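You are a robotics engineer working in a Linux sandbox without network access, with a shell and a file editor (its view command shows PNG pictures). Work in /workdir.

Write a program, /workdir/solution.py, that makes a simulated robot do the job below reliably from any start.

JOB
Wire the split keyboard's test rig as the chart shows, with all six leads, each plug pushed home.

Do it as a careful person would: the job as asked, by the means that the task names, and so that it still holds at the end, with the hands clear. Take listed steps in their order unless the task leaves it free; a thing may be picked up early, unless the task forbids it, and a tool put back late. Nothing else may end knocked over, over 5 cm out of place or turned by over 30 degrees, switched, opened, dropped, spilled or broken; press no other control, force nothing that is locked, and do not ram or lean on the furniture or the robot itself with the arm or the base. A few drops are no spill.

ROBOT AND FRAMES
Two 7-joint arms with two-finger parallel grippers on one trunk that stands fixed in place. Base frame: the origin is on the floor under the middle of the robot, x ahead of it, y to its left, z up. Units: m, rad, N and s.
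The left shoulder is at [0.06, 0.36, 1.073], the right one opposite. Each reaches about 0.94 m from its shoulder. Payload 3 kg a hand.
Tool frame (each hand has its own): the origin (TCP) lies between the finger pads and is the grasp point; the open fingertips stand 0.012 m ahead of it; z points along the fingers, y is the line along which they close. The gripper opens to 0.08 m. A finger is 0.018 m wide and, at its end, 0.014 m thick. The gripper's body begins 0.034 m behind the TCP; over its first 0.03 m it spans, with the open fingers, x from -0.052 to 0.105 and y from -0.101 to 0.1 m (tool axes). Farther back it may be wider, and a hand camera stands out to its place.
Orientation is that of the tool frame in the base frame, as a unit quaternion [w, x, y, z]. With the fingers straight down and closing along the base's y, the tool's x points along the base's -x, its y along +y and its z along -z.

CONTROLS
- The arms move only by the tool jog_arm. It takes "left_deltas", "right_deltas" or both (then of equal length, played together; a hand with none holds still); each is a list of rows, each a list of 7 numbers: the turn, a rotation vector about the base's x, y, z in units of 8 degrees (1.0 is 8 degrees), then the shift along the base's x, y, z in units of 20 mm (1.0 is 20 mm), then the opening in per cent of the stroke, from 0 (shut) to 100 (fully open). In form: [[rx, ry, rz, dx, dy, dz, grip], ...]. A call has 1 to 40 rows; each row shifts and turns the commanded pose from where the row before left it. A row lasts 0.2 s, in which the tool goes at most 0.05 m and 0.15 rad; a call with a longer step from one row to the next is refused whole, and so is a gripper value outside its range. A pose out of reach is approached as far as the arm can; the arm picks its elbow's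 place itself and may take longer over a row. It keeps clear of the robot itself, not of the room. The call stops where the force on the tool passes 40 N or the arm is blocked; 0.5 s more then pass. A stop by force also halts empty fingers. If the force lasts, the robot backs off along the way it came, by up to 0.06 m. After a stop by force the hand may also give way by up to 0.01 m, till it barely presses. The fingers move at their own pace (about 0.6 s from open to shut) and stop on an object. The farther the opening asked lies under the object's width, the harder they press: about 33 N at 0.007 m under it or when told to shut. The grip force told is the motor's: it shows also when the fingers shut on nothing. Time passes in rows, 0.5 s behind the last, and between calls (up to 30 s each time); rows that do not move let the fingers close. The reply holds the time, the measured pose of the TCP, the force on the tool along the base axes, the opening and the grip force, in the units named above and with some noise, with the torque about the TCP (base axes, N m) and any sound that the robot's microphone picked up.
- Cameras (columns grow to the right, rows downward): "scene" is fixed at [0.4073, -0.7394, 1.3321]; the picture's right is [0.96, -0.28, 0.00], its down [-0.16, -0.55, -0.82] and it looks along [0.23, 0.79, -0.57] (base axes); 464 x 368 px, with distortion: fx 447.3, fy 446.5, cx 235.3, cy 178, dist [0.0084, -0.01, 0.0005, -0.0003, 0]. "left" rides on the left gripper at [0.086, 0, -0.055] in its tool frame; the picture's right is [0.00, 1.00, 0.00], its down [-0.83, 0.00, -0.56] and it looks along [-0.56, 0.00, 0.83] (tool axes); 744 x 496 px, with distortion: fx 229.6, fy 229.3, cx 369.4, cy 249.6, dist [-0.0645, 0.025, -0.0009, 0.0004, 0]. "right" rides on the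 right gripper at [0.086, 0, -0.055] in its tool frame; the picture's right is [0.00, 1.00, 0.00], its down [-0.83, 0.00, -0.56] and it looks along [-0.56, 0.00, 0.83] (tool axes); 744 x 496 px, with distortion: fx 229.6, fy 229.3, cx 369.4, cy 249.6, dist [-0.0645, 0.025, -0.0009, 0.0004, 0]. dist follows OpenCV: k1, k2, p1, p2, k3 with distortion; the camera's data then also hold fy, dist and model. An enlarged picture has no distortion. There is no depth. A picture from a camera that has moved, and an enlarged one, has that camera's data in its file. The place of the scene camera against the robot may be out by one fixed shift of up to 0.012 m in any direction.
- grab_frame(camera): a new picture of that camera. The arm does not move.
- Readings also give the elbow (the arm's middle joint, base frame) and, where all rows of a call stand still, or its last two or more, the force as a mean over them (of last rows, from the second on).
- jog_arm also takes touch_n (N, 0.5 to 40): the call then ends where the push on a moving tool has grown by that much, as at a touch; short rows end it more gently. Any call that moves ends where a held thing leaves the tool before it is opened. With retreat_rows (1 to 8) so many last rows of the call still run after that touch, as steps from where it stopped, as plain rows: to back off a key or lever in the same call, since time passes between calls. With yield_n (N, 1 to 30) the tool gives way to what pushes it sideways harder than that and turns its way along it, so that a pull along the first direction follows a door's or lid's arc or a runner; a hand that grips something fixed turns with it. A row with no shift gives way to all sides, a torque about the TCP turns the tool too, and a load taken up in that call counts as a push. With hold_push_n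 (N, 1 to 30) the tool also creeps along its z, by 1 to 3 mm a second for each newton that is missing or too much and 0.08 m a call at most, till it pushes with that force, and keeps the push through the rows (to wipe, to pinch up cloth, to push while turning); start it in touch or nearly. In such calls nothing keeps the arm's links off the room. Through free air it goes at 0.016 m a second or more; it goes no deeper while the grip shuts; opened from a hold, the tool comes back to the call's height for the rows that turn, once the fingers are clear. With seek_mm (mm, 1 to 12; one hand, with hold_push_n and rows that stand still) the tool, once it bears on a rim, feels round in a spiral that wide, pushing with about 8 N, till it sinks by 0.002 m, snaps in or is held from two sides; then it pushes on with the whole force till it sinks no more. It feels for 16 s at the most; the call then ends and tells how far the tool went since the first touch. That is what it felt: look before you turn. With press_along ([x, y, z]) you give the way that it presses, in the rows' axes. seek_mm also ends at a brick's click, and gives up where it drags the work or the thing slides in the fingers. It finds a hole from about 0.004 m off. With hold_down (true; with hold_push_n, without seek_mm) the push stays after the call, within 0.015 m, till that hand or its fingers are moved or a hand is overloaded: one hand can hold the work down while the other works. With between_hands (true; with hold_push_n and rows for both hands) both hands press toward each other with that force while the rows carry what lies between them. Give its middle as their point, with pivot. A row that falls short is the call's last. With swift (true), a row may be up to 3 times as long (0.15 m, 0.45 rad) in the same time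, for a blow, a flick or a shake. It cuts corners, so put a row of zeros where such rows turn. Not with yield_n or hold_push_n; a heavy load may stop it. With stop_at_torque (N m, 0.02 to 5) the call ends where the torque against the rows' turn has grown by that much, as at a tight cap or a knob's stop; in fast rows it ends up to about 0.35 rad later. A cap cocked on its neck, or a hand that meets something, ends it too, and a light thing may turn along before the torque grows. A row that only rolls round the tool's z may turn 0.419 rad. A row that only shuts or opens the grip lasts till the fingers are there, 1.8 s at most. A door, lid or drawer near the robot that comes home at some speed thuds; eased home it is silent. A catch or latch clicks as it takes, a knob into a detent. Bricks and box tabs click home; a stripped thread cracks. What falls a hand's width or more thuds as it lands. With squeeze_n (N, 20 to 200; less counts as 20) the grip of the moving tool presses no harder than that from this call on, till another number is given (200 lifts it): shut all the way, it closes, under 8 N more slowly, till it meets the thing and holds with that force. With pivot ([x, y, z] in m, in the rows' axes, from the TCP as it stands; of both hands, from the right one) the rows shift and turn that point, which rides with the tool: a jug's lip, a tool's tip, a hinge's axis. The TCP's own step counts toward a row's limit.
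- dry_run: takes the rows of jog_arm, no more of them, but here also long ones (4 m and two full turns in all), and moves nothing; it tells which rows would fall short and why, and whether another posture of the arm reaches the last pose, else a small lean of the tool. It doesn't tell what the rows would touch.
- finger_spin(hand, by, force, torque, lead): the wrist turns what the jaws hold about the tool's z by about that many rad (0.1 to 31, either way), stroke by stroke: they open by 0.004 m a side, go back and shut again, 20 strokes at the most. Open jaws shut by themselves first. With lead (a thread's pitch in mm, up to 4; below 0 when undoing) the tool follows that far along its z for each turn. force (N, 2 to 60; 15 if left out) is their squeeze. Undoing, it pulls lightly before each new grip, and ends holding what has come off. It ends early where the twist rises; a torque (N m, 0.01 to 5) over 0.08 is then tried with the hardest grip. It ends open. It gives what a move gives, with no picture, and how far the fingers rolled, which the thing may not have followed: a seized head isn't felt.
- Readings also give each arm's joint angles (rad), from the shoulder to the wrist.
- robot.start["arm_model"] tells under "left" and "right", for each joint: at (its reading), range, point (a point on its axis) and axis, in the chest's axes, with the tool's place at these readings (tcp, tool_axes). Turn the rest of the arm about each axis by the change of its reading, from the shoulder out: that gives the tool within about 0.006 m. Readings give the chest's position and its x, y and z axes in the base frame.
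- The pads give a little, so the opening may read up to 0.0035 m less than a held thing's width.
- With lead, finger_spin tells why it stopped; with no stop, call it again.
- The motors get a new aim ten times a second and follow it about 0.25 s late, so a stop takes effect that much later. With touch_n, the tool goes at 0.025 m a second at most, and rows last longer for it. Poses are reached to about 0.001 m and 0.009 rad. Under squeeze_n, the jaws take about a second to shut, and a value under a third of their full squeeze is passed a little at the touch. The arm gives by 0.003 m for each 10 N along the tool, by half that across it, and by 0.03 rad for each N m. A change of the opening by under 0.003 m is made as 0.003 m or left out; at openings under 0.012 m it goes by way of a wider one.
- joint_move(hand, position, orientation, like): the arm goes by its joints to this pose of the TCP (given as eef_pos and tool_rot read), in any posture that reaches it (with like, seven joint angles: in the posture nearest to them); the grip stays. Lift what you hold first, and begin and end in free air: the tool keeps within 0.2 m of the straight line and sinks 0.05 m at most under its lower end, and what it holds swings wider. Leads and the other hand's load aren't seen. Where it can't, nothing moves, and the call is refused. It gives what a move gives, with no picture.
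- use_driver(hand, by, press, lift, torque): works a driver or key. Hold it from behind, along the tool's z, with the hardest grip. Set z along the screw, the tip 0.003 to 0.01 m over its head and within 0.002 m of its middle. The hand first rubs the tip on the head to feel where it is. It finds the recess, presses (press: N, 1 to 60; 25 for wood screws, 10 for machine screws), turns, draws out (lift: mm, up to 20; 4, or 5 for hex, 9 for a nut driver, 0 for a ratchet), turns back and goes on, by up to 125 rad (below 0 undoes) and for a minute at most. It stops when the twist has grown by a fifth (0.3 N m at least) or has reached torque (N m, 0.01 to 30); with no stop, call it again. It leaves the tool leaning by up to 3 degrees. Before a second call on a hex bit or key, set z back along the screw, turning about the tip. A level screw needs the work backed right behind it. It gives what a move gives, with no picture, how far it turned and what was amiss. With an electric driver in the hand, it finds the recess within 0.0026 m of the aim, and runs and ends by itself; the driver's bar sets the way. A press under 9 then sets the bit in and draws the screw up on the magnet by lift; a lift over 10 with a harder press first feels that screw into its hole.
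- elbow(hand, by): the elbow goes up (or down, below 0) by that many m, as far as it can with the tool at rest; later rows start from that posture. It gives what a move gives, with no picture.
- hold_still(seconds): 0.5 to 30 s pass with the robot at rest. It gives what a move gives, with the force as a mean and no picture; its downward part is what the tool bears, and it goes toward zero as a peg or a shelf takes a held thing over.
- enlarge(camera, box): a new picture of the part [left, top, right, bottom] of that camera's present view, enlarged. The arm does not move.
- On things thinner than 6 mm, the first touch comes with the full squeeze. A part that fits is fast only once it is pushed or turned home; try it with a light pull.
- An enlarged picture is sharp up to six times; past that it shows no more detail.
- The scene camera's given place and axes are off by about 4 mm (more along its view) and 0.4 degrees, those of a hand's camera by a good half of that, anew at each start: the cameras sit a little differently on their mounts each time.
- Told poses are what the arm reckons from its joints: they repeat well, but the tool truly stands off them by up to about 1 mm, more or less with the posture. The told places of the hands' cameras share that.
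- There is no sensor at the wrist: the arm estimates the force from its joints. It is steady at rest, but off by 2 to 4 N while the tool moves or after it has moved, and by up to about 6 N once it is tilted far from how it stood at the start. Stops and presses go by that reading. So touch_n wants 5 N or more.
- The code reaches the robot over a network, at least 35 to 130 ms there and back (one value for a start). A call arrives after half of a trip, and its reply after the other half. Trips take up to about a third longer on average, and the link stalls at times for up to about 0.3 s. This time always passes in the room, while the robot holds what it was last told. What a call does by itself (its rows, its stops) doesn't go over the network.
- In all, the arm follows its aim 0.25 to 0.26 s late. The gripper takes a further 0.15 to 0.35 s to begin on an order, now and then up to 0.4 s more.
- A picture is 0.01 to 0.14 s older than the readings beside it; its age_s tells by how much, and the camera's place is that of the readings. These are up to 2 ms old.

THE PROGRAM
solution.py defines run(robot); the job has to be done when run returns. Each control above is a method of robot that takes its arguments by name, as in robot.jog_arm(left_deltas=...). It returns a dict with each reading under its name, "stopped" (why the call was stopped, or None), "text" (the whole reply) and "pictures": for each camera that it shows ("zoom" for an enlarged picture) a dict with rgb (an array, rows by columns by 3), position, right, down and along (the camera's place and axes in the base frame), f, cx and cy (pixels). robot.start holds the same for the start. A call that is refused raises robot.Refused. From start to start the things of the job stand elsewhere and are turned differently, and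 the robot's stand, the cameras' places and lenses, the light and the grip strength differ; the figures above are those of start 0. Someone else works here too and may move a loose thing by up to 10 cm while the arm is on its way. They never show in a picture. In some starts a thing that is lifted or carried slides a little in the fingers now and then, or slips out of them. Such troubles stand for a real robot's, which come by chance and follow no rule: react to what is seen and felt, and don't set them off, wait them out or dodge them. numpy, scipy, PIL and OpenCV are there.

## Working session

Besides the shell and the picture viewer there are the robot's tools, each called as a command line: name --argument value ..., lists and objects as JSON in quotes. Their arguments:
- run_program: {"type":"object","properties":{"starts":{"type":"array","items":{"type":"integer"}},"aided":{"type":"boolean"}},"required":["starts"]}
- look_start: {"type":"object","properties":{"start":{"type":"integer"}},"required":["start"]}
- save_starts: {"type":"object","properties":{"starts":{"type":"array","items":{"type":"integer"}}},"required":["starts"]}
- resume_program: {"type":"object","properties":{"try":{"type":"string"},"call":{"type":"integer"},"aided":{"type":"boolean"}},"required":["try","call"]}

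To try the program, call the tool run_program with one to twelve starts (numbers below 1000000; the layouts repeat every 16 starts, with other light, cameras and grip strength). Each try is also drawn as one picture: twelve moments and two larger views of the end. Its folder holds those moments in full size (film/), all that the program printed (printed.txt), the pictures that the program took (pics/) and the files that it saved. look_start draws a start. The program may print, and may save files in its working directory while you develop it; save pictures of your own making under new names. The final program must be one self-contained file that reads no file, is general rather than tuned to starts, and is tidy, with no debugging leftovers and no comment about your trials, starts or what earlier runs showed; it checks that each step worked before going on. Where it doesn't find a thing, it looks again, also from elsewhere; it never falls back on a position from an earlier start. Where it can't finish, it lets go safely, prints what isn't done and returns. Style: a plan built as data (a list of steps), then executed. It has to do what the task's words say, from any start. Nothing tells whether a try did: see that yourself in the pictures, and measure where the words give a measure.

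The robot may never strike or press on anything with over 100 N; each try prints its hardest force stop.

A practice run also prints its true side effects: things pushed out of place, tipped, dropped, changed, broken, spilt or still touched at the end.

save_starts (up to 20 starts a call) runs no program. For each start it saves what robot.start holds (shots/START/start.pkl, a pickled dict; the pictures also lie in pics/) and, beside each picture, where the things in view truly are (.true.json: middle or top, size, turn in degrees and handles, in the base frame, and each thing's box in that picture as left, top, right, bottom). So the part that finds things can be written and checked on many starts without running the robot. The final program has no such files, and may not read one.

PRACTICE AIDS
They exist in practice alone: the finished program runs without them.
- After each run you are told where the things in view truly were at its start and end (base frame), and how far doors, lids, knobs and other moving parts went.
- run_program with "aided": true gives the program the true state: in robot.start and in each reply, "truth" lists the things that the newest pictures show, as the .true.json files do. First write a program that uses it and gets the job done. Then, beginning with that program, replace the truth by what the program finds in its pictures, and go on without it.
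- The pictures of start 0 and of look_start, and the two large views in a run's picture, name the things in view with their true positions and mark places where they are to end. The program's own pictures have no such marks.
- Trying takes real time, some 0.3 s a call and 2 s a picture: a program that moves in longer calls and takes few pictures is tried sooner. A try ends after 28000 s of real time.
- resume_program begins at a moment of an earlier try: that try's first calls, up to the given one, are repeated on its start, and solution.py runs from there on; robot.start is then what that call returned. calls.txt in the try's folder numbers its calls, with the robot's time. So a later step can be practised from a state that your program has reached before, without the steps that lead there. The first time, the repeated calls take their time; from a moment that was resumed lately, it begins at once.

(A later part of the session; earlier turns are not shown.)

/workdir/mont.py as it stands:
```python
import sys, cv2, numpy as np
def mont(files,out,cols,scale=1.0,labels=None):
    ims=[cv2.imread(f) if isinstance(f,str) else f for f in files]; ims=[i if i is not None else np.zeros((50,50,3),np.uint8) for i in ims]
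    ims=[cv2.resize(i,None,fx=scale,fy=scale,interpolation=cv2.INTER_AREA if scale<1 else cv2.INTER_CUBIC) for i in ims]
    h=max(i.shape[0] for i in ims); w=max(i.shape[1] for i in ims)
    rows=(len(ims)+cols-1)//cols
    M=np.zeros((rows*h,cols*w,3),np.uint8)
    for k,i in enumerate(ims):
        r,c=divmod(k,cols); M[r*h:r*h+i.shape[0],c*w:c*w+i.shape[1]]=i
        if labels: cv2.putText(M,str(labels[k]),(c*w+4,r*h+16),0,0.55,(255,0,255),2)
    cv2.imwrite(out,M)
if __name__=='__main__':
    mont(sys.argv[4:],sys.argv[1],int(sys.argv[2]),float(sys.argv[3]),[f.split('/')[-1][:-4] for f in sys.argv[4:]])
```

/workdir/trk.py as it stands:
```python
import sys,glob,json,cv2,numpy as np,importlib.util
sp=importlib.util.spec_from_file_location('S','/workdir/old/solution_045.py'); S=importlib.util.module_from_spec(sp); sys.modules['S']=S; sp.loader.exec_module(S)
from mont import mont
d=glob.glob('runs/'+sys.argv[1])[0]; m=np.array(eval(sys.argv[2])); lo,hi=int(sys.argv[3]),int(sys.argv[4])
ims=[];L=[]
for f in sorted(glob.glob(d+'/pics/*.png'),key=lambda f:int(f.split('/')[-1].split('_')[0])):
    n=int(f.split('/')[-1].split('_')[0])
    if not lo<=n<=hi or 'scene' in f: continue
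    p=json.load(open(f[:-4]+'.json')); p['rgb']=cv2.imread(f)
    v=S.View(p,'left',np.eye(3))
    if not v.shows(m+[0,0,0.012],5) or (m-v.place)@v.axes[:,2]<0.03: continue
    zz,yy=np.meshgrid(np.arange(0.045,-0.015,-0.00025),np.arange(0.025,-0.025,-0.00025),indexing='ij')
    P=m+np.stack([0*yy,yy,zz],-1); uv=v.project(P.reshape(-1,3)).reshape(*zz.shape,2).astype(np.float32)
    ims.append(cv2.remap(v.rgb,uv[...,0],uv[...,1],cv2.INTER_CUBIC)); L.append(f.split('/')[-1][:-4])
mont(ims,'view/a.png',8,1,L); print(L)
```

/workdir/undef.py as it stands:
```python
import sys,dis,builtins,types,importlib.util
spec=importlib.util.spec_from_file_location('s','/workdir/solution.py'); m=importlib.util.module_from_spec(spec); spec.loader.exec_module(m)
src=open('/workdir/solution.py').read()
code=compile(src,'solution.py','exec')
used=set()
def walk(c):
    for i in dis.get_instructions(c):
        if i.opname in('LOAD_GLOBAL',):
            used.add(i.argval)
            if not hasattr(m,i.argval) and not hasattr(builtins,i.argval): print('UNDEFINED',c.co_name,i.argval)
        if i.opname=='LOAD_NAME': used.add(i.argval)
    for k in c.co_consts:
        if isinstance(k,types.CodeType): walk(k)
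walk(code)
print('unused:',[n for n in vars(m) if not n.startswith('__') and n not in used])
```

run_program --starts '[124,125,126,127,140,141,142,143,145,146,137,139]'

```text
start 124: the program ran to its end; ended at 853 s after 465 calls; force stops 0; side effects: none; picture: runs/049_start124/film.png
truly, at the start (base frame, m): yellow scan lead middle [0.473, 0.079, 0.742]; yellow plug middle [0.575, 0.117, 0.745], turned -81.0 degrees; yellow plug middle [0.582, 0.076, 0.745], turned -81.0 degrees; red power lead middle [0.574, 0.035, 0.743]; red plug middle [0.681, 0.053, 0.746], turned -99.0 degrees; red plug middle [0.674, 0.012, 0.746], turned -99.0 degrees; blue link lead middle [0.541, -0.046, 0.743]; blue plug middle [0.649, -0.029, 0.745], turned -93.0 degrees; blue plug middle [0.647, -0.071, 0.745], turned -93.0 degrees; white usb lead middle [0.551, -0.206, 0.742]; white plug middle [0.642, -0.151, 0.744], turned -71.0 degrees; white plug middle [0.656, -0.191, 0.744], turned -71.0 degrees; red power lead middle [0.468, -0.177, 0.742]; red plug middle [0.573, -0.158, 0.746], turned -91.0 degrees; red plug middle [0.572, -0.2, 0.746], turned -90.0 degrees; yellow scan lead middle [0.508, -0.306, 0.743]
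truly, at the end (base frame, m): yellow scan lead middle [0.733, 0.004, 0.796]; yellow plug middle [0.741, -0.065, 0.791], turned 84.0 degrees; yellow plug middle [0.746, 0.081, 0.791], turned -33.0 degrees; red power lead middle [0.814, 0.021, 0.816]; red plug middle [0.783, -0.086, 0.793], turned 79.0 degrees; red plug middle [0.749, 0.121, 0.793], turned -16.0 degrees; blue link lead middle [0.75, -0.103, 0.812]; blue plug middle [0.741, -0.21, 0.791], turned -179.0 degrees; blue plug middle [0.741, -0.001, 0.791], turned 84.0 degrees; white usb lead middle [0.757, -0.069, 0.811]; white plug middle [0.741, -0.11, 0.794], turned 90.0 degrees; white plug middle [0.744, 0.039, 0.794], turned -94.0 degrees; red power lead middle [0.81, -0.235, 0.813]; red plug middle [0.742, -0.327, 0.793], turned -156.0 degrees; red plug middle [0.783, -0.134, 0.793], turned 81.0 degrees; yellow scan lead middle [0.768, -0.233, 0.819]
All six leads are plugged in.

start 125: the program ran to its end; ended at 884 s after 462 calls; force stops 0; side effects: none; picture: runs/049_start125/film.png
truly, at the start (base frame, m): yellow scan lead middle [0.573, 0.159, 0.743]; yellow plug middle [0.67, 0.208, 0.745], turned -74.0 degrees; yellow plug middle [0.682, 0.168, 0.745], turned -74.0 degrees; red power lead middle [0.586, 0.052, 0.744]; red plug middle [0.673, 0.112, 0.746], turned -65.0 degrees; red plug middle [0.693, 0.072, 0.746], turned -69.0 degrees; blue link lead middle [0.609, 0.041, 0.744]; blue plug middle [0.716, 0.018, 0.745], turned -118.0 degrees; blue plug middle [0.696, -0.022, 0.745], turned -107.0 degrees; white usb lead middle [0.592, -0.116, 0.742]; white plug middle [0.697, -0.097, 0.744], turned -92.0 degrees; white plug middle [0.695, -0.139,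 0.744], turned -92.0 degrees; red power lead middle [0.576, -0.172, 0.743]; red plug middle [0.682, -0.177, 0.746], turned -104.0 degrees; red plug middle [0.672, -0.217, 0.746], turned -104.0 degrees; yellow scan lead middle [0.577, -0.301, 0.743]
truly, at the end (base frame, m): yellow scan lead middle [0.801, 0.069, 0.814]; yellow plug middle [0.791, -0.015, 0.791], turned 81.0 degrees; yellow plug middle [0.791, 0.122, 0.791], turned -12.0 degrees; red power lead middle [0.831, 0.057, 0.818]; red plug middle [0.833, -0.036, 0.793], turned 80.0 degrees; red plug middle [0.791, 0.162, 0.793], turned -73.0 degrees; blue link lead middle [0.792, -0.067, 0.809]; blue plug middle [0.791, -0.16, 0.791], turned 93.0 degrees; blue plug middle [0.791, 0.04, 0.791], turned -100.0 degrees; white usb lead middle [0.803, -0.006, 0.807]; white plug middle [0.791, -0.061, 0.794], turned 90.0 degrees; white plug middle [0.791, 0.08, 0.794], turned -90.0 degrees; red power lead middle [0.829, -0.189, 0.82]; red plug middle [0.791, -0.277, 0.793], turned -161.0 degrees; red plug middle [0.833, -0.084, 0.793], turned 100.0 degrees; yellow scan lead middle [0.809, -0.182, 0.809]
All six leads are plugged in.

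start 126: the program ran to its end; ended at 904 s after 485 calls; force stops 0; side effects: none; picture: runs/049_start126/film.png
truly, at the start (base frame, m): yellow scan lead middle [0.62, 0.219, 0.743]; yellow plug middle [0.729, 0.242, 0.745], turned -98.0 degrees; yellow plug middle [0.723, 0.2, 0.745], turned -98.0 degrees; red power lead middle [0.602, 0.086, 0.743]; red plug middle [0.708, 0.098, 0.746], turned -95.0 degrees; red plug middle [0.704, 0.057, 0.746], turned -95.0 degrees; blue link lead middle [0.612, 0.008, 0.743]; blue plug middle [0.72, 0.021, 0.745], turned -94.0 degrees; blue plug middle [0.717, -0.021, 0.745], turned -94.0 degrees; white usb lead middle [0.616, -0.148, 0.742]; white plug middle [0.711, -0.1, 0.744], turned -74.0 degrees; white plug middle [0.722, -0.14, 0.744], turned -74.0 degrees; red power lead middle [0.62, -0.241, 0.743]; red plug middle [0.718, -0.2, 0.746], turned -79.0 degrees; red plug middle [0.726, -0.241, 0.746], turned -79.0 degrees; yellow scan lead middle [0.545, -0.272, 0.744]
truly, at the end (base frame, m): yellow scan lead middle [0.769, 0.054, 0.801]; yellow plug middle [0.791, -0.015, 0.791], turned 81.0 degrees; yellow plug middle [0.789, 0.123, 0.791], turned -67.0 degrees; red power lead middle [0.859, 0.067, 0.816]; red plug middle [0.833, -0.036, 0.794], turned 95.0 degrees; red plug middle [0.789, 0.163, 0.794], turned -40.0 degrees; blue link lead middle [0.8, -0.055, 0.812]; blue plug middle [0.791, -0.16, 0.791], turned 163.0 degrees; blue plug middle [0.79, 0.041, 0.791], turned 103.0 degrees; white usb lead middle [0.803, -0.014, 0.81]; white plug middle [0.791, -0.06, 0.794], turned 90.0 degrees; white plug middle [0.789, 0.081, 0.793], turned -90.0 degrees; red power lead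 middle [0.829, -0.189, 0.82]; red plug middle [0.791, -0.277, 0.793], turned -160.0 degrees; red plug middle [0.833, -0.084, 0.793], turned 100.0 degrees; yellow scan lead middle [0.815, -0.183, 0.82]
plug the white lead into tester USB: the plug slipped out of the fingers
All six leads are plugged in.

start 127: the program ran to its end; ended at 856 s after 486 calls; force stops 0; side effects: none; picture: runs/049_start127/film.png
truly, at the start (base frame, m): yellow scan lead middle [0.452, 0.216, 0.743]; yellow plug middle [0.561, 0.205, 0.745], turned -107.0 degrees; yellow plug middle [0.548, 0.165, 0.745], turned -107.0 degrees; red power lead middle [0.408, -0.048, 0.742]; red plug middle [0.51, -0.016, 0.746], turned -83.0 degrees; red plug middle [0.514, -0.057, 0.746], turned -84.0 degrees; blue link lead middle [0.497, -0.063, 0.743]; blue plug middle [0.58, 0.008, 0.745], turned -60.0 degrees; blue plug middle [0.601, -0.028, 0.745], turned -67.0 degrees; white usb lead middle [0.513, -0.124, 0.746]; white plug middle [0.613, -0.084, 0.744], turned -74.0 degrees; white plug middle [0.618, -0.124, 0.744], turned -84.0 degrees; red power lead middle [0.495, -0.238, 0.743]; red plug middle [0.597, -0.21, 0.746], turned -86.0 degrees; red plug middle [0.6, -0.252, 0.746], turned -86.0 degrees; yellow scan lead middle [0.389, -0.182, 0.739]
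truly, at the end (base frame, m): yellow scan lead middle [0.682, 0.059, 0.8]; yellow plug middle [0.691, -0.015, 0.791], turned 76.0 degrees; yellow plug middle [0.691, 0.122, 0.791], turned 12.0 degrees; red power lead middle [0.756, 0.073, 0.823]; red plug middle [0.691, 0.162, 0.793], turned -76.0 degrees; red plug middle [0.733, -0.036, 0.794], turned 92.0 degrees; blue link lead middle [0.696, -0.044, 0.817]; blue plug middle [0.691, -0.16, 0.791], turned -145.0 degrees; blue plug middle [0.691, 0.04, 0.791], turned 98.0 degrees; white usb lead middle [0.686, -0.003, 0.802]; white plug middle [0.691, -0.06, 0.794], turned 90.0 degrees; white plug middle [0.691, 0.08, 0.794], turned -90.0 degrees; red power lead middle [0.758, -0.184, 0.815]; red plug middle [0.691, -0.277, 0.793], turned -157.0 degrees; red plug middle [0.733, -0.084, 0.793], turned 97.0 degrees; yellow scan lead middle [0.708, -0.182, 0.821]
All six leads are plugged in.

start 140: the program ran to its end; ended at 921 s after 523 calls; force stops 1, the hardest at 40 N; side effects: none; picture: runs/049_start140/film.png
truly, at the start (base frame, m): yellow scan lead middle [0.473, 0.079, 0.742]; yellow plug middle [0.575, 0.117, 0.745], turned -81.0 degrees; yellow plug middle [0.582, 0.076, 0.745], turned -81.0 degrees; red power lead middle [0.574, 0.035, 0.743]; red plug middle [0.681, 0.053, 0.746], turned -99.0 degrees; red plug middle [0.674, 0.012, 0.746], turned -99.0 degrees; blue link lead middle [0.541, -0.046, 0.743]; blue plug middle [0.649, -0.029, 0.745], turned -93.0 degrees; blue plug middle [0.647, -0.071, 0.745], turned -93.0 degrees; white usb lead middle [0.551, -0.206, 0.742]; white plug middle [0.642, -0.151, 0.744], turned -71.0 degrees; white plug middle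 [0.656, -0.191, 0.744], turned -71.0 degrees; red power lead middle [0.468, -0.177, 0.742]; red plug middle [0.573, -0.158, 0.746], turned -91.0 degrees; red plug middle [0.572, -0.2, 0.746], turned -90.0 degrees; yellow scan lead middle [0.508, -0.306, 0.743]
truly, at the end (base frame, m): yellow scan lead middle [0.73, 0.013, 0.796]; yellow plug middle [0.741, -0.065, 0.791], turned 81.0 degrees; yellow plug middle [0.747, 0.081, 0.791], turned -33.0 degrees; red power lead middle [0.814, 0.021, 0.815]; red plug middle [0.783, -0.086, 0.793], turned 82.0 degrees; red plug middle [0.749, 0.121, 0.793], turned -14.0 degrees; blue link lead middle [0.748, -0.101, 0.812]; blue plug middle [0.741, -0.21, 0.791], turned 158.0 degrees; blue plug middle [0.742, 0.0, 0.791], turned 79.0 degrees; white usb lead middle [0.749, -0.051, 0.806]; white plug middle [0.741, -0.11, 0.794], turned 90.0 degrees; white plug middle [0.744, 0.039, 0.794], turned -94.0 degrees; red power lead middle [0.809, -0.24, 0.814]; red plug middle [0.741, -0.328, 0.793], turned 61.0 degrees; red plug middle [0.783, -0.134, 0.794], turned 95.0 degrees; yellow scan lead middle [0.766, -0.23, 0.819]
All six leads are plugged in.

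start 141: the program ran to its end; ended at 878 s after 463 calls; force stops 0; side effects: none; picture: runs/049_start141/film.png
truly, at the start (base frame, m): yellow scan lead middle [0.573, 0.159, 0.743]; yellow plug middle [0.67, 0.208, 0.745], turned -74.0 degrees; yellow plug middle [0.682, 0.168, 0.745], turned -74.0 degrees; red power lead middle [0.586, 0.052, 0.744]; red plug middle [0.673, 0.112, 0.746], turned -65.0 degrees; red plug middle [0.693, 0.072, 0.746], turned -69.0 degrees; blue link lead middle [0.609, 0.041, 0.744]; blue plug middle [0.716, 0.018, 0.745], turned -118.0 degrees; blue plug middle [0.696, -0.022, 0.745], turned -107.0 degrees; white usb lead middle [0.592, -0.116, 0.742]; white plug middle [0.697, -0.097, 0.744], turned -92.0 degrees; white plug middle [0.695, -0.139, 0.744], turned -92.0 degrees; red power lead middle [0.576, -0.172, 0.743]; red plug middle [0.682, -0.177, 0.746], turned -104.0 degrees; red plug middle [0.672, -0.217, 0.746], turned -104.0 degrees; yellow scan lead middle [0.577, -0.301, 0.743]
truly, at the end (base frame, m): yellow scan lead middle [0.805, 0.068, 0.812]; yellow plug middle [0.791, -0.015, 0.791], turned 83.0 degrees; yellow plug middle [0.791, 0.122, 0.791], turned 11.0 degrees; red power lead middle [0.854, 0.06, 0.823]; red plug middle [0.833, -0.036, 0.794], turned 81.0 degrees; red plug middle [0.791, 0.162, 0.794], turned -69.0 degrees; blue link lead middle [0.787, -0.066, 0.806]; blue plug middle [0.791, -0.16, 0.791], turned 93.0 degrees; blue plug middle [0.791, 0.04, 0.791], turned -96.0 degrees; white usb lead middle [0.8, -0.004, 0.804]; white plug middle [0.791, -0.06, 0.794], turned 90.0 degrees; white plug middle [0.791, 0.08, 0.794], turned -91.0 degrees; red power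 lead middle [0.831, -0.189, 0.819]; red plug middle [0.791, -0.277, 0.793], turned -157.0 degrees; red plug middle [0.833, -0.084, 0.794], turned 90.0 degrees; yellow scan lead middle [0.817, -0.184, 0.819]
All six leads are plugged in.

start 142: the program ran to its end; ended at 876 s after 485 calls; force stops 1, the hardest at 40 N; side effects: none; picture: runs/049_start142/film.png
truly, at the start (base frame, m): yellow scan lead middle [0.62, 0.219, 0.743]; yellow plug middle [0.729, 0.242, 0.745], turned -98.0 degrees; yellow plug middle [0.723, 0.2, 0.745], turned -98.0 degrees; red power lead middle [0.602, 0.086, 0.743]; red plug middle [0.708, 0.098, 0.746], turned -95.0 degrees; red plug middle [0.704, 0.057, 0.746], turned -95.0 degrees; blue link lead middle [0.612, 0.008, 0.743]; blue plug middle [0.72, 0.021, 0.745], turned -94.0 degrees; blue plug middle [0.717, -0.021, 0.745], turned -94.0 degrees; white usb lead middle [0.616, -0.148, 0.742]; white plug middle [0.711, -0.1, 0.744], turned -74.0 degrees; white plug middle [0.722, -0.14, 0.744], turned -74.0 degrees; red power lead middle [0.62, -0.241, 0.743]; red plug middle [0.718, -0.2, 0.746], turned -79.0 degrees; red plug middle [0.726, -0.241, 0.746], turned -79.0 degrees; yellow scan lead middle [0.545, -0.272, 0.744]
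truly, at the end (base frame, m): yellow scan lead middle [0.775, 0.049, 0.788]; yellow plug middle [0.791, -0.015, 0.791], turned 80.0 degrees; yellow plug middle [0.789, 0.123, 0.791], turned -54.0 degrees; red power lead middle [0.858, 0.07, 0.813]; red plug middle [0.833, -0.036, 0.793], turned 82.0 degrees; red plug middle [0.789, 0.163, 0.793], turned 67.0 degrees; blue link lead middle [0.794, -0.05, 0.812]; blue plug middle [0.791, -0.16, 0.791], turned -173.0 degrees; blue plug middle [0.789, 0.041, 0.791], turned 103.0 degrees; white usb lead middle [0.805, -0.014, 0.813]; white plug middle [0.791, -0.06, 0.794], turned 90.0 degrees; white plug middle [0.789, 0.08, 0.794], turned -91.0 degrees; red power lead middle [0.827, -0.191, 0.822]; red plug middle [0.79, -0.277, 0.794], turned -160.0 degrees; red plug middle [0.833, -0.084, 0.793], turned 80.0 degrees; yellow scan lead middle [0.814, -0.183, 0.82]
All six leads are plugged in.

start 143: the program ran to its end; ended at 1027 s after 628 calls; force stops 0; side effects: none; picture: runs/049_start143/film.png
truly, at the start (base frame, m): yellow scan lead middle [0.452, 0.216, 0.743]; yellow plug middle [0.561, 0.205, 0.745], turned -107.0 degrees; yellow plug middle [0.548, 0.165, 0.745], turned -107.0 degrees; red power lead middle [0.408, -0.048, 0.742]; red plug middle [0.51, -0.016, 0.746], turned -83.0 degrees; red plug middle [0.514, -0.057, 0.746], turned -84.0 degrees; blue link lead middle [0.497, -0.063, 0.743]; blue plug middle [0.58, 0.008, 0.745], turned -60.0 degrees; blue plug middle [0.601, -0.028, 0.745], turned -67.0 degrees; white usb lead middle [0.513, -0.124, 0.746]; white plug middle [0.613, -0.084, 0.744], turned -74.0 degrees; white plug middle [0.618, -0.124,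 0.744], turned -84.0 degrees; red power lead middle [0.495, -0.238, 0.743]; red plug middle [0.597, -0.21, 0.746], turned -86.0 degrees; red plug middle [0.6, -0.252, 0.746], turned -86.0 degrees; yellow scan lead middle [0.389, -0.182, 0.739]
truly, at the end (base frame, m): yellow scan lead middle [0.698, 0.076, 0.812]; yellow plug middle [0.691, -0.015, 0.791], turned 97.0 degrees; yellow plug middle [0.691, 0.122, 0.791], turned -11.0 degrees; red power lead middle [0.727, 0.07, 0.819]; red plug middle [0.733, -0.036, 0.793], turned 80.0 degrees; red plug middle [0.691, 0.162, 0.793], turned -37.0 degrees; blue link lead middle [0.695, -0.061, 0.819]; blue plug middle [0.691, -0.16, 0.791], turned -100.0 degrees; blue plug middle [0.691, 0.04, 0.791], turned 89.0 degrees; white usb lead middle [0.691, 0.001, 0.805]; white plug middle [0.691, -0.06, 0.794], turned 91.0 degrees; white plug middle [0.692, 0.08, 0.794], turned -91.0 degrees; red power lead middle [0.724, -0.188, 0.823]; red plug middle [0.69, -0.277, 0.794], turned -133.0 degrees; red plug middle [0.733, -0.084, 0.793], turned 100.0 degrees; yellow scan lead middle [0.703, -0.177, 0.817]
All six leads are plugged in.

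start 145: the program ran to its end; ended at 1015 s after 576 calls; force stops 1, the hardest at 40 N; side effects: none; picture: runs/049_start145/film.png
truly, at the start (base frame, m): yellow scan lead middle [0.616, 0.353, 0.743]; yellow plug middle [0.718, 0.391, 0.745], turned -81.0 degrees; yellow plug middle [0.724, 0.349, 0.745], turned -81.0 degrees; red power lead middle [0.62, 0.246, 0.744]; red plug middle [0.725, 0.272, 0.746], turned -83.0 degrees; red plug middle [0.725, 0.233, 0.746], turned -93.0 degrees; blue link lead middle [0.614, 0.191, 0.744]; blue plug middle [0.717, 0.157, 0.745], turned -116.0 degrees; blue plug middle [0.697, 0.122, 0.745], turned -124.0 degrees; white usb lead middle [0.567, 0.025, 0.742]; white plug middle [0.663, 0.071, 0.744], turned -75.0 degrees; white plug middle [0.674, 0.031, 0.744], turned -75.0 degrees; red power lead middle [0.571, -0.04, 0.743]; red plug middle [0.677, -0.025, 0.746], turned -94.0 degrees; red plug middle [0.674, -0.067, 0.746], turned -94.0 degrees; yellow scan lead middle [0.618, -0.124, 0.743]
truly, at the end (base frame, m): yellow scan lead middle [0.804, 0.218, 0.813]; yellow plug middle [0.791, 0.135, 0.791], turned 100.0 degrees; yellow plug middle [0.791, 0.272, 0.791], turned 27.0 degrees; red power lead middle [0.836, 0.202, 0.811]; red plug middle [0.833, 0.114, 0.793], turned 98.0 degrees; red plug middle [0.791, 0.312, 0.794], turned -60.0 degrees; blue link lead middle [0.788, 0.107, 0.814]; blue plug middle [0.787, -0.018, 0.791], turned 84.0 degrees; blue plug middle [0.791, 0.19, 0.791], turned -97.0 degrees; white usb lead middle [0.805, 0.135, 0.806]; white plug middle [0.791, 0.092, 0.795], turned 91.0 degrees; white plug middle [0.791, 0.229, 0.794], turned -89.0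 degrees; red power lead middle [0.824, -0.023, 0.816]; red plug middle [0.792, -0.134, 0.793], turned -82.0 degrees; red plug middle [0.833, 0.066, 0.793], turned 83.0 degrees; yellow scan lead middle [0.783, -0.018, 0.792]
All six leads are plugged in.

start 146: the program ran to its end; ended at 837 s after 486 calls; force stops 0; side effects: none; picture: runs/049_start146/film.png
truly, at the start (base frame, m): yellow scan lead middle [0.58, 0.218, 0.743]; yellow plug middle [0.686, 0.242, 0.745], turned -88.0 degrees; yellow plug middle [0.687, 0.2, 0.745], turned -88.0 degrees; red power lead middle [0.599, 0.111, 0.743]; red plug middle [0.703, 0.138, 0.746], turned -87.0 degrees; red plug middle [0.705, 0.096, 0.746], turned -87.0 degrees; blue link lead middle [0.597, 0.046, 0.743]; blue plug middle [0.704, 0.065, 0.745], turned -91.0 degrees; blue plug middle [0.703, 0.023, 0.745], turned -91.0 degrees; white usb lead middle [0.613, -0.085, 0.745]; white plug middle [0.705, -0.034, 0.744], turned -72.0 degrees; white plug middle [0.718, -0.075, 0.744], turned -72.0 degrees; red power lead middle [0.519, -0.074, 0.742]; red plug middle [0.625, -0.062, 0.746], turned -95.0 degrees; red plug middle [0.621, -0.103, 0.746], turned -95.0 degrees; yellow scan lead middle [0.557, -0.216, 0.743]
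truly, at the end (base frame, m): yellow scan lead middle [0.795, 0.105, 0.807]; yellow plug middle [0.791, 0.035, 0.791], turned 84.0 degrees; yellow plug middle [0.791, 0.172, 0.791], turned 19.0 degrees; red power lead middle [0.824, 0.119, 0.822]; red plug middle [0.833, 0.014, 0.794], turned 103.0 degrees; red plug middle [0.79, 0.212, 0.794], turned -26.0 degrees; blue link lead middle [0.798, -0.01, 0.812]; blue plug middle [0.791, -0.11, 0.791], turned -167.0 degrees; blue plug middle [0.791, 0.09, 0.791], turned 100.0 degrees; white usb lead middle [0.797, 0.031, 0.803]; white plug middle [0.791, -0.01, 0.794], turned 90.0 degrees; white plug middle [0.791, 0.129, 0.794], turned -90.0 degrees; red power lead middle [0.857, -0.136, 0.817]; red plug middle [0.833, -0.034, 0.793], turned 83.0 degrees; red plug middle [0.791, -0.227, 0.793], turned -45.0 degrees; yellow scan lead middle [0.806, -0.128, 0.82]
All six leads are plugged in.

start 137: the program ran to its end; ended at 913 s after 511 calls; force stops 0; side effects: none; picture: runs/049_start137/film.png
truly, at the start (base frame, m): yellow scan lead middle [0.617, 0.287, 0.743]; yellow plug middle [0.695, 0.363, 0.745], turned -56.0 degrees; yellow plug middle [0.718, 0.328, 0.745], turned -57.0 degrees; red power lead middle [0.568, 0.231, 0.744]; red plug middle [0.673, 0.249, 0.746], turned -92.0 degrees; red plug middle [0.672, 0.207, 0.746], turned -92.0 degrees; blue link lead middle [0.589, 0.158, 0.743]; blue plug middle [0.697, 0.171, 0.745], turned -95.0 degrees; blue plug middle [0.693, 0.129, 0.745], turned -95.0 degrees; white usb lead middle [0.593, 0.086, 0.742]; white plug middle [0.698, 0.071, 0.744], turned -109.0 degrees; white plug middle [0.684, 0.032, 0.744], turned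 -109.0 degrees; red power lead middle [0.561, -0.007, 0.743]; red plug middle [0.666, -0.025, 0.746], turned -111.0 degrees; red plug middle [0.651, -0.064, 0.746], turned -111.0 degrees; yellow scan lead middle [0.598, -0.159, 0.743]
truly, at the end (base frame, m): yellow scan lead middle [0.805, 0.218, 0.814]; yellow plug middle [0.791, 0.135, 0.791], turned 80.0 degrees; yellow plug middle [0.791, 0.272, 0.791], turned 19.0 degrees; red power lead middle [0.832, 0.212, 0.817]; red plug middle [0.833, 0.114, 0.793], turned 85.0 degrees; red plug middle [0.791, 0.312, 0.793], turned -55.0 degrees; blue link lead middle [0.78, 0.107, 0.798]; blue plug middle [0.791, -0.01, 0.791], turned 126.0 degrees; blue plug middle [0.791, 0.19, 0.791], turned 106.0 degrees; white usb lead middle [0.797, 0.147, 0.804]; white plug middle [0.791, 0.09, 0.794], turned 90.0 degrees; white plug middle [0.791, 0.23, 0.794], turned -88.0 degrees; red power lead middle [0.821, -0.022, 0.815]; red plug middle [0.791, -0.127, 0.793], turned -75.0 degrees; red plug middle [0.833, 0.066, 0.793], turned 82.0 degrees; yellow scan lead middle [0.777, -0.016, 0.802]
All six leads are plugged in.

start 139: the program ran to its end; ended at 865 s after 480 calls; force stops 0; side effects: none; picture: runs/049_start139/film.png
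truly, at the start (base frame, m): yellow scan lead middle [0.513, 0.236, 0.743]; yellow plug middle [0.624, 0.224, 0.745], turned -124.0 degrees; yellow plug middle [0.6, 0.189, 0.745], turned -124.0 degrees; red power lead middle [0.464, 0.06, 0.743]; red plug middle [0.568, 0.086, 0.746], turned -87.0 degrees; red plug middle [0.57, 0.044, 0.746], turned -87.0 degrees; blue link lead middle [0.475, -0.003, 0.743]; blue plug middle [0.583, 0.011, 0.745], turned -94.0 degrees; blue plug middle [0.58, -0.031, 0.745], turned -94.0 degrees; white usb lead middle [0.521, -0.102, 0.742]; white plug middle [0.623, -0.073, 0.744], turned -86.0 degrees; white plug middle [0.626, -0.115, 0.744], turned -86.0 degrees; red power lead middle [0.49, -0.244, 0.743]; red plug middle [0.586, -0.197, 0.746], turned -75.0 degrees; red plug middle [0.596, -0.238, 0.746], turned -75.0 degrees; yellow scan lead middle [0.512, -0.35, 0.743]
truly, at the end (base frame, m): yellow scan lead middle [0.707, 0.071, 0.809]; yellow plug middle [0.691, -0.015, 0.791], turned 83.0 degrees; yellow plug middle [0.695, 0.126, 0.791], turned 16.0 degrees; red power lead middle [0.73, 0.071, 0.821]; red plug middle [0.733, -0.036, 0.793], turned 75.0 degrees; red plug middle [0.695, 0.166, 0.794], turned -2.0 degrees; blue link lead middle [0.697, -0.042, 0.815]; blue plug middle [0.691, -0.16, 0.791], turned -122.0 degrees; blue plug middle [0.696, 0.044, 0.791], turned 94.0 degrees; white usb lead middle [0.686, -0.005, 0.793]; white plug middle [0.691, -0.06, 0.794], turned 89.0 degrees; white plug middle [0.696, 0.083, 0.794], turned 90.0 degrees; red power lead middle [0.759, -0.181, 0.817]; red plug middle [0.691, -0.277, 0.793], turned -164.0 degrees; red plug middle [0.733, -0.084, 0.793], turned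 102.0 degrees; yellow scan lead middle [0.743, -0.16, 0.817]
All six leads are plugged in.
```

```bash
cd /workdir && python ych.py '049_*' | sed 's/np.float64//g' && cp view/a.png view/b.png && python trk.py '049_start145' '[0.791,0.090,0.781]' 200 700
```

```text
049_start124 right SCAN - right LINK: -0.6 mm  SCAN R - SCAN L: +0.4 mm  z [(0.7897), (0.7891), (0.7947), (0.7951)] q [(0.67), (0.57), (0.58), (0.74)]
049_start125 right SCAN - right LINK: -0.8 mm  SCAN R - SCAN L: +0.6 mm  z [(0.7952), (0.7943), (0.7906), (0.7912)] q [(0.68), (0.68), (0.64), (0.75)]
049_start126 right SCAN - right LINK: -2.6 mm  SCAN R - SCAN L: -0.5 mm  z [(0.7935), (0.7909), (0.7933), (0.7928)] q [(0.65), (0.61), (0.59), (0.67)]
049_start127 right SCAN - right LINK: -1.8 mm  SCAN R - SCAN L: -0.2 mm  z [(0.7979), (0.796), (0.7907), (0.7906)] q [(0.6), (0.61), (0.63), (0.67)]
049_start137 right SCAN - right LINK: -2.1 mm  SCAN R - SCAN L: -3.5 mm  z [(0.7917), (0.7896), (0.7984), (0.7949)] q [(0.65), (0.63), (0.67), (0.59)]
049_start139 right SCAN - right LINK: -2.0 mm  SCAN R - SCAN L: -0.4 mm  z [(0.7911), (0.7891), (0.7919), (0.7915)] q [(0.61), (0.58), (0.76), (0.65)]
049_start140 right SCAN - right LINK: -0.6 mm  SCAN R - SCAN L: +0.3 mm  z [(0.7937), (0.7931), (0.7927), (0.793)] q [(0.61), (0.57), (0.64), (0.74)]
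049_start141 right SCAN - right LINK: +0.2 mm  SCAN R - SCAN L: +0.2 mm  z [(0.793), (0.7932), (0.7942), (0.7944)] q [(0.65), (0.59), (0.63), (0.65)]
049_start142 right SCAN - right LINK: -0.6 mm  SCAN R - SCAN L: +0.3 mm  z [(0.7925), (0.7919), (0.7928), (0.7931)] q [(0.64), (0.59), (0.66), (0.66)]
049_start143 right SCAN - right LINK: +1.3 mm  SCAN R - SCAN L: -0.1 mm  z [(0.793), (0.7943), (0.7924), (0.7923)] q [(0.59), (0.6), (0.66), (0.65)]
049_start145 right SCAN - right LINK: -0.6 mm  SCAN R - SCAN L: +0.1 mm  z [(0.7941), (0.7935), (0.7892), (0.7893)] q [(0.69), (0.65), (0.67), (0.64)]
049_start146 right SCAN - right LINK: -0.1 mm  SCAN R - SCAN L: -0.5 mm  z [(0.7938), (0.7937), (0.7945), (0.794)] q [(0.67), (0.63), (0.61), (0.7)]
['239_left', '253_left', '263_zoom', '309_left', '324_left', '334_zoom', '335_zoom', '374_zoom', '375_zoom', '426_zoom', '442_left', '462_right', '471_zoom', '519_left', '534_left', '544_zoom', '620_zoom', '623_zoom']
```

View /workdir/view/b.png

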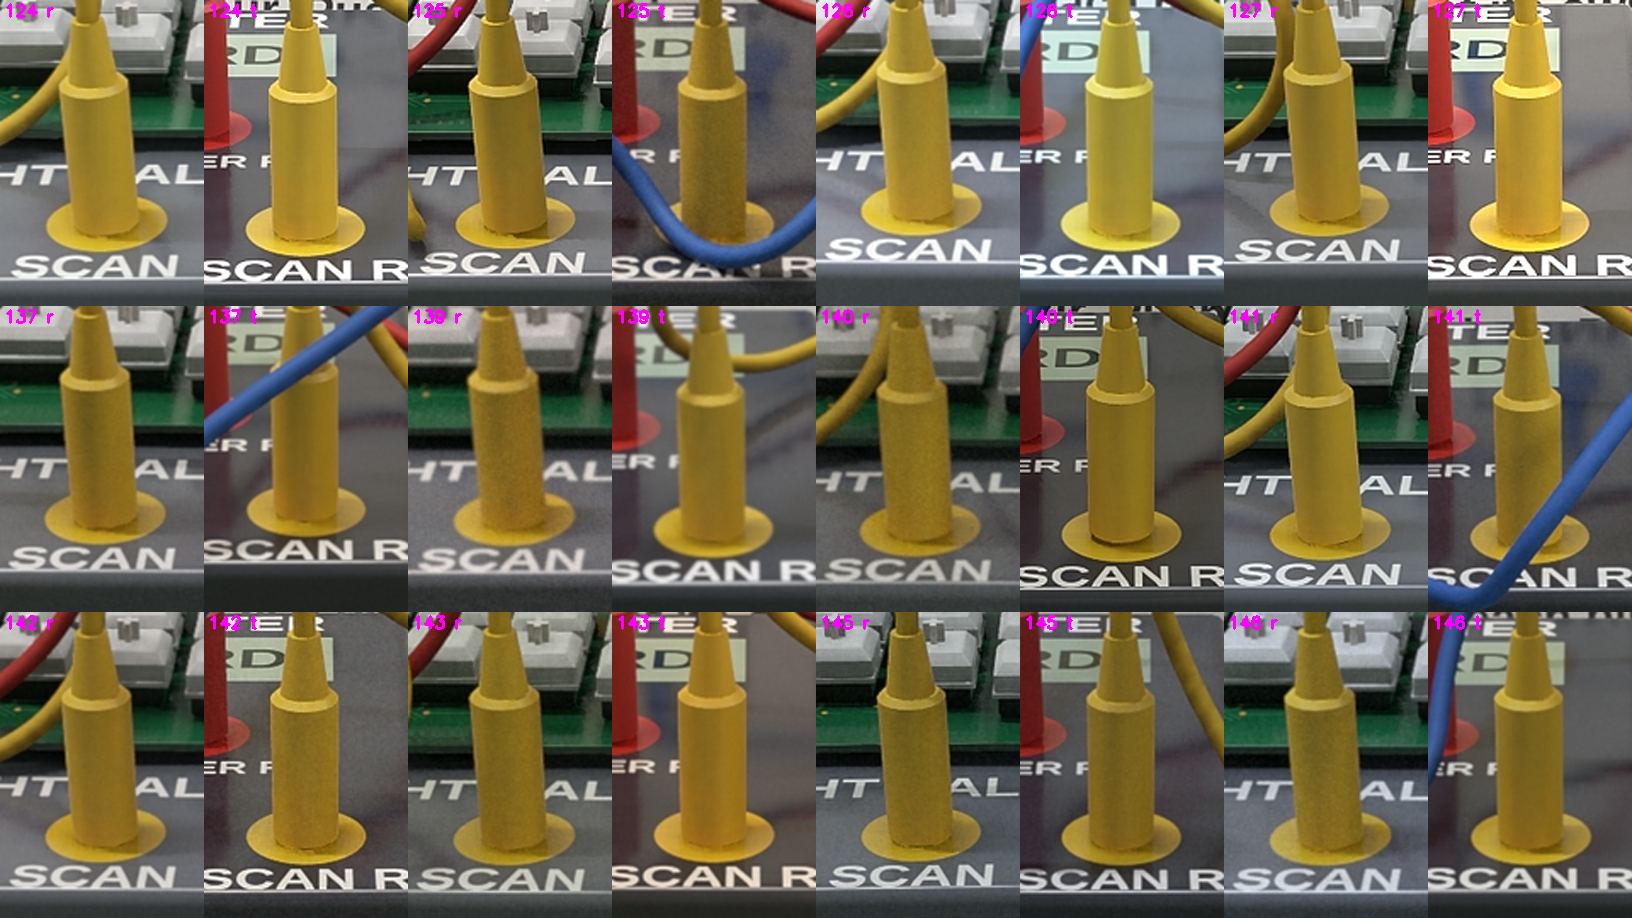

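View /workdir/view/a.png

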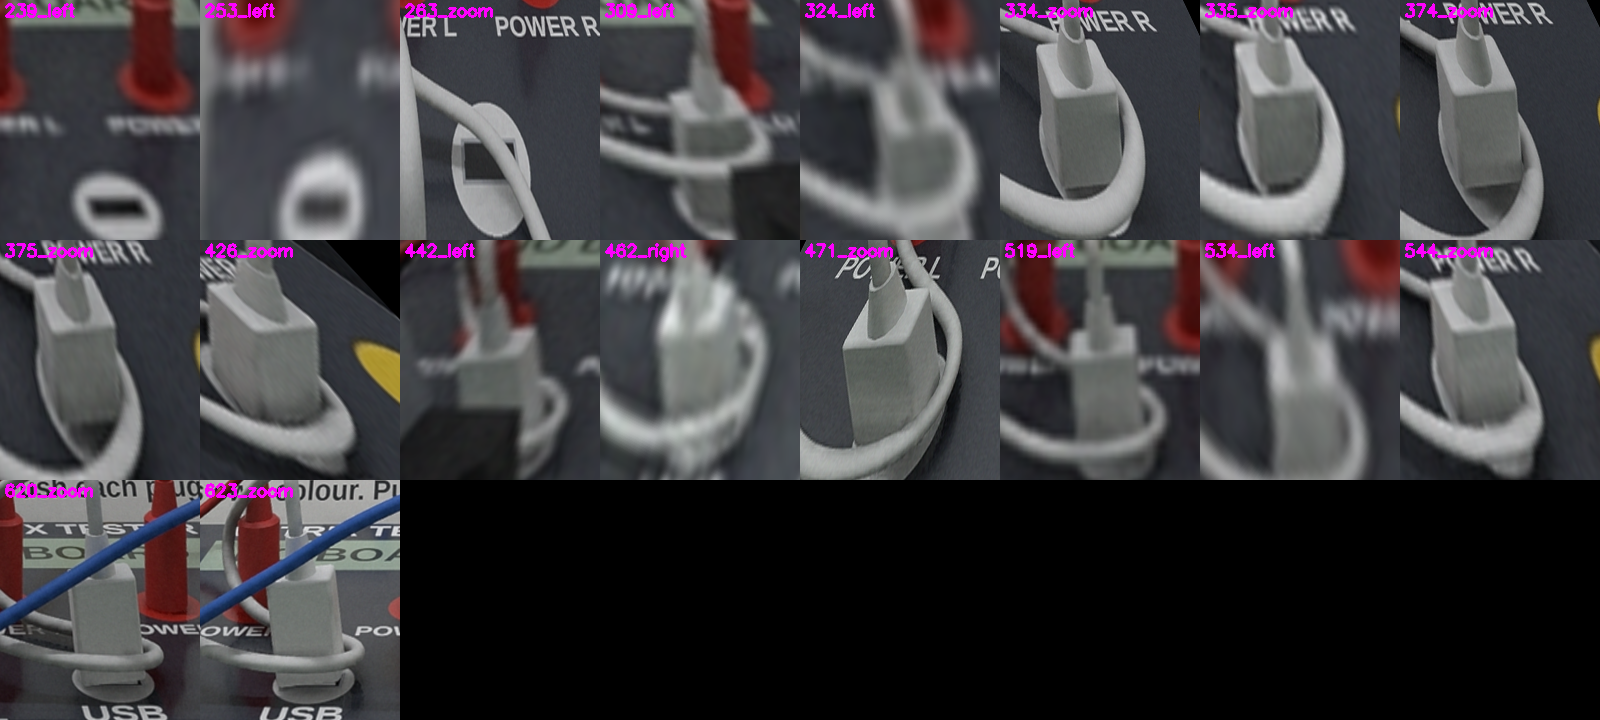

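```bash
cd /workdir && cmp solution.py runs/049_start139/solution.py && cmp solution.py runs/045_start129/solution.py && echo "same as tested" ; python undef.py; grep -n -i -E "open\(|pickle|imread|imwrite|truth|\.json|debug|trial [0-9]|start [0-9]|run [0-9]|TODO" solution.py; grep -n "print(" solution.py; cat runs/045_*/printed.txt runs/049_*/printed.txt | sort | uniq -c
```

```text
same as tested
unused: ['run']
1549:            print(f"{step.title}: {setback}")
1560:    print("Not done: " + "; ".join(missing) if missing else "All six leads are plugged in.")
     24 All six leads are plugged in.
      1 plug the white lead into tester USB: the plug slipped out of the fingers
```

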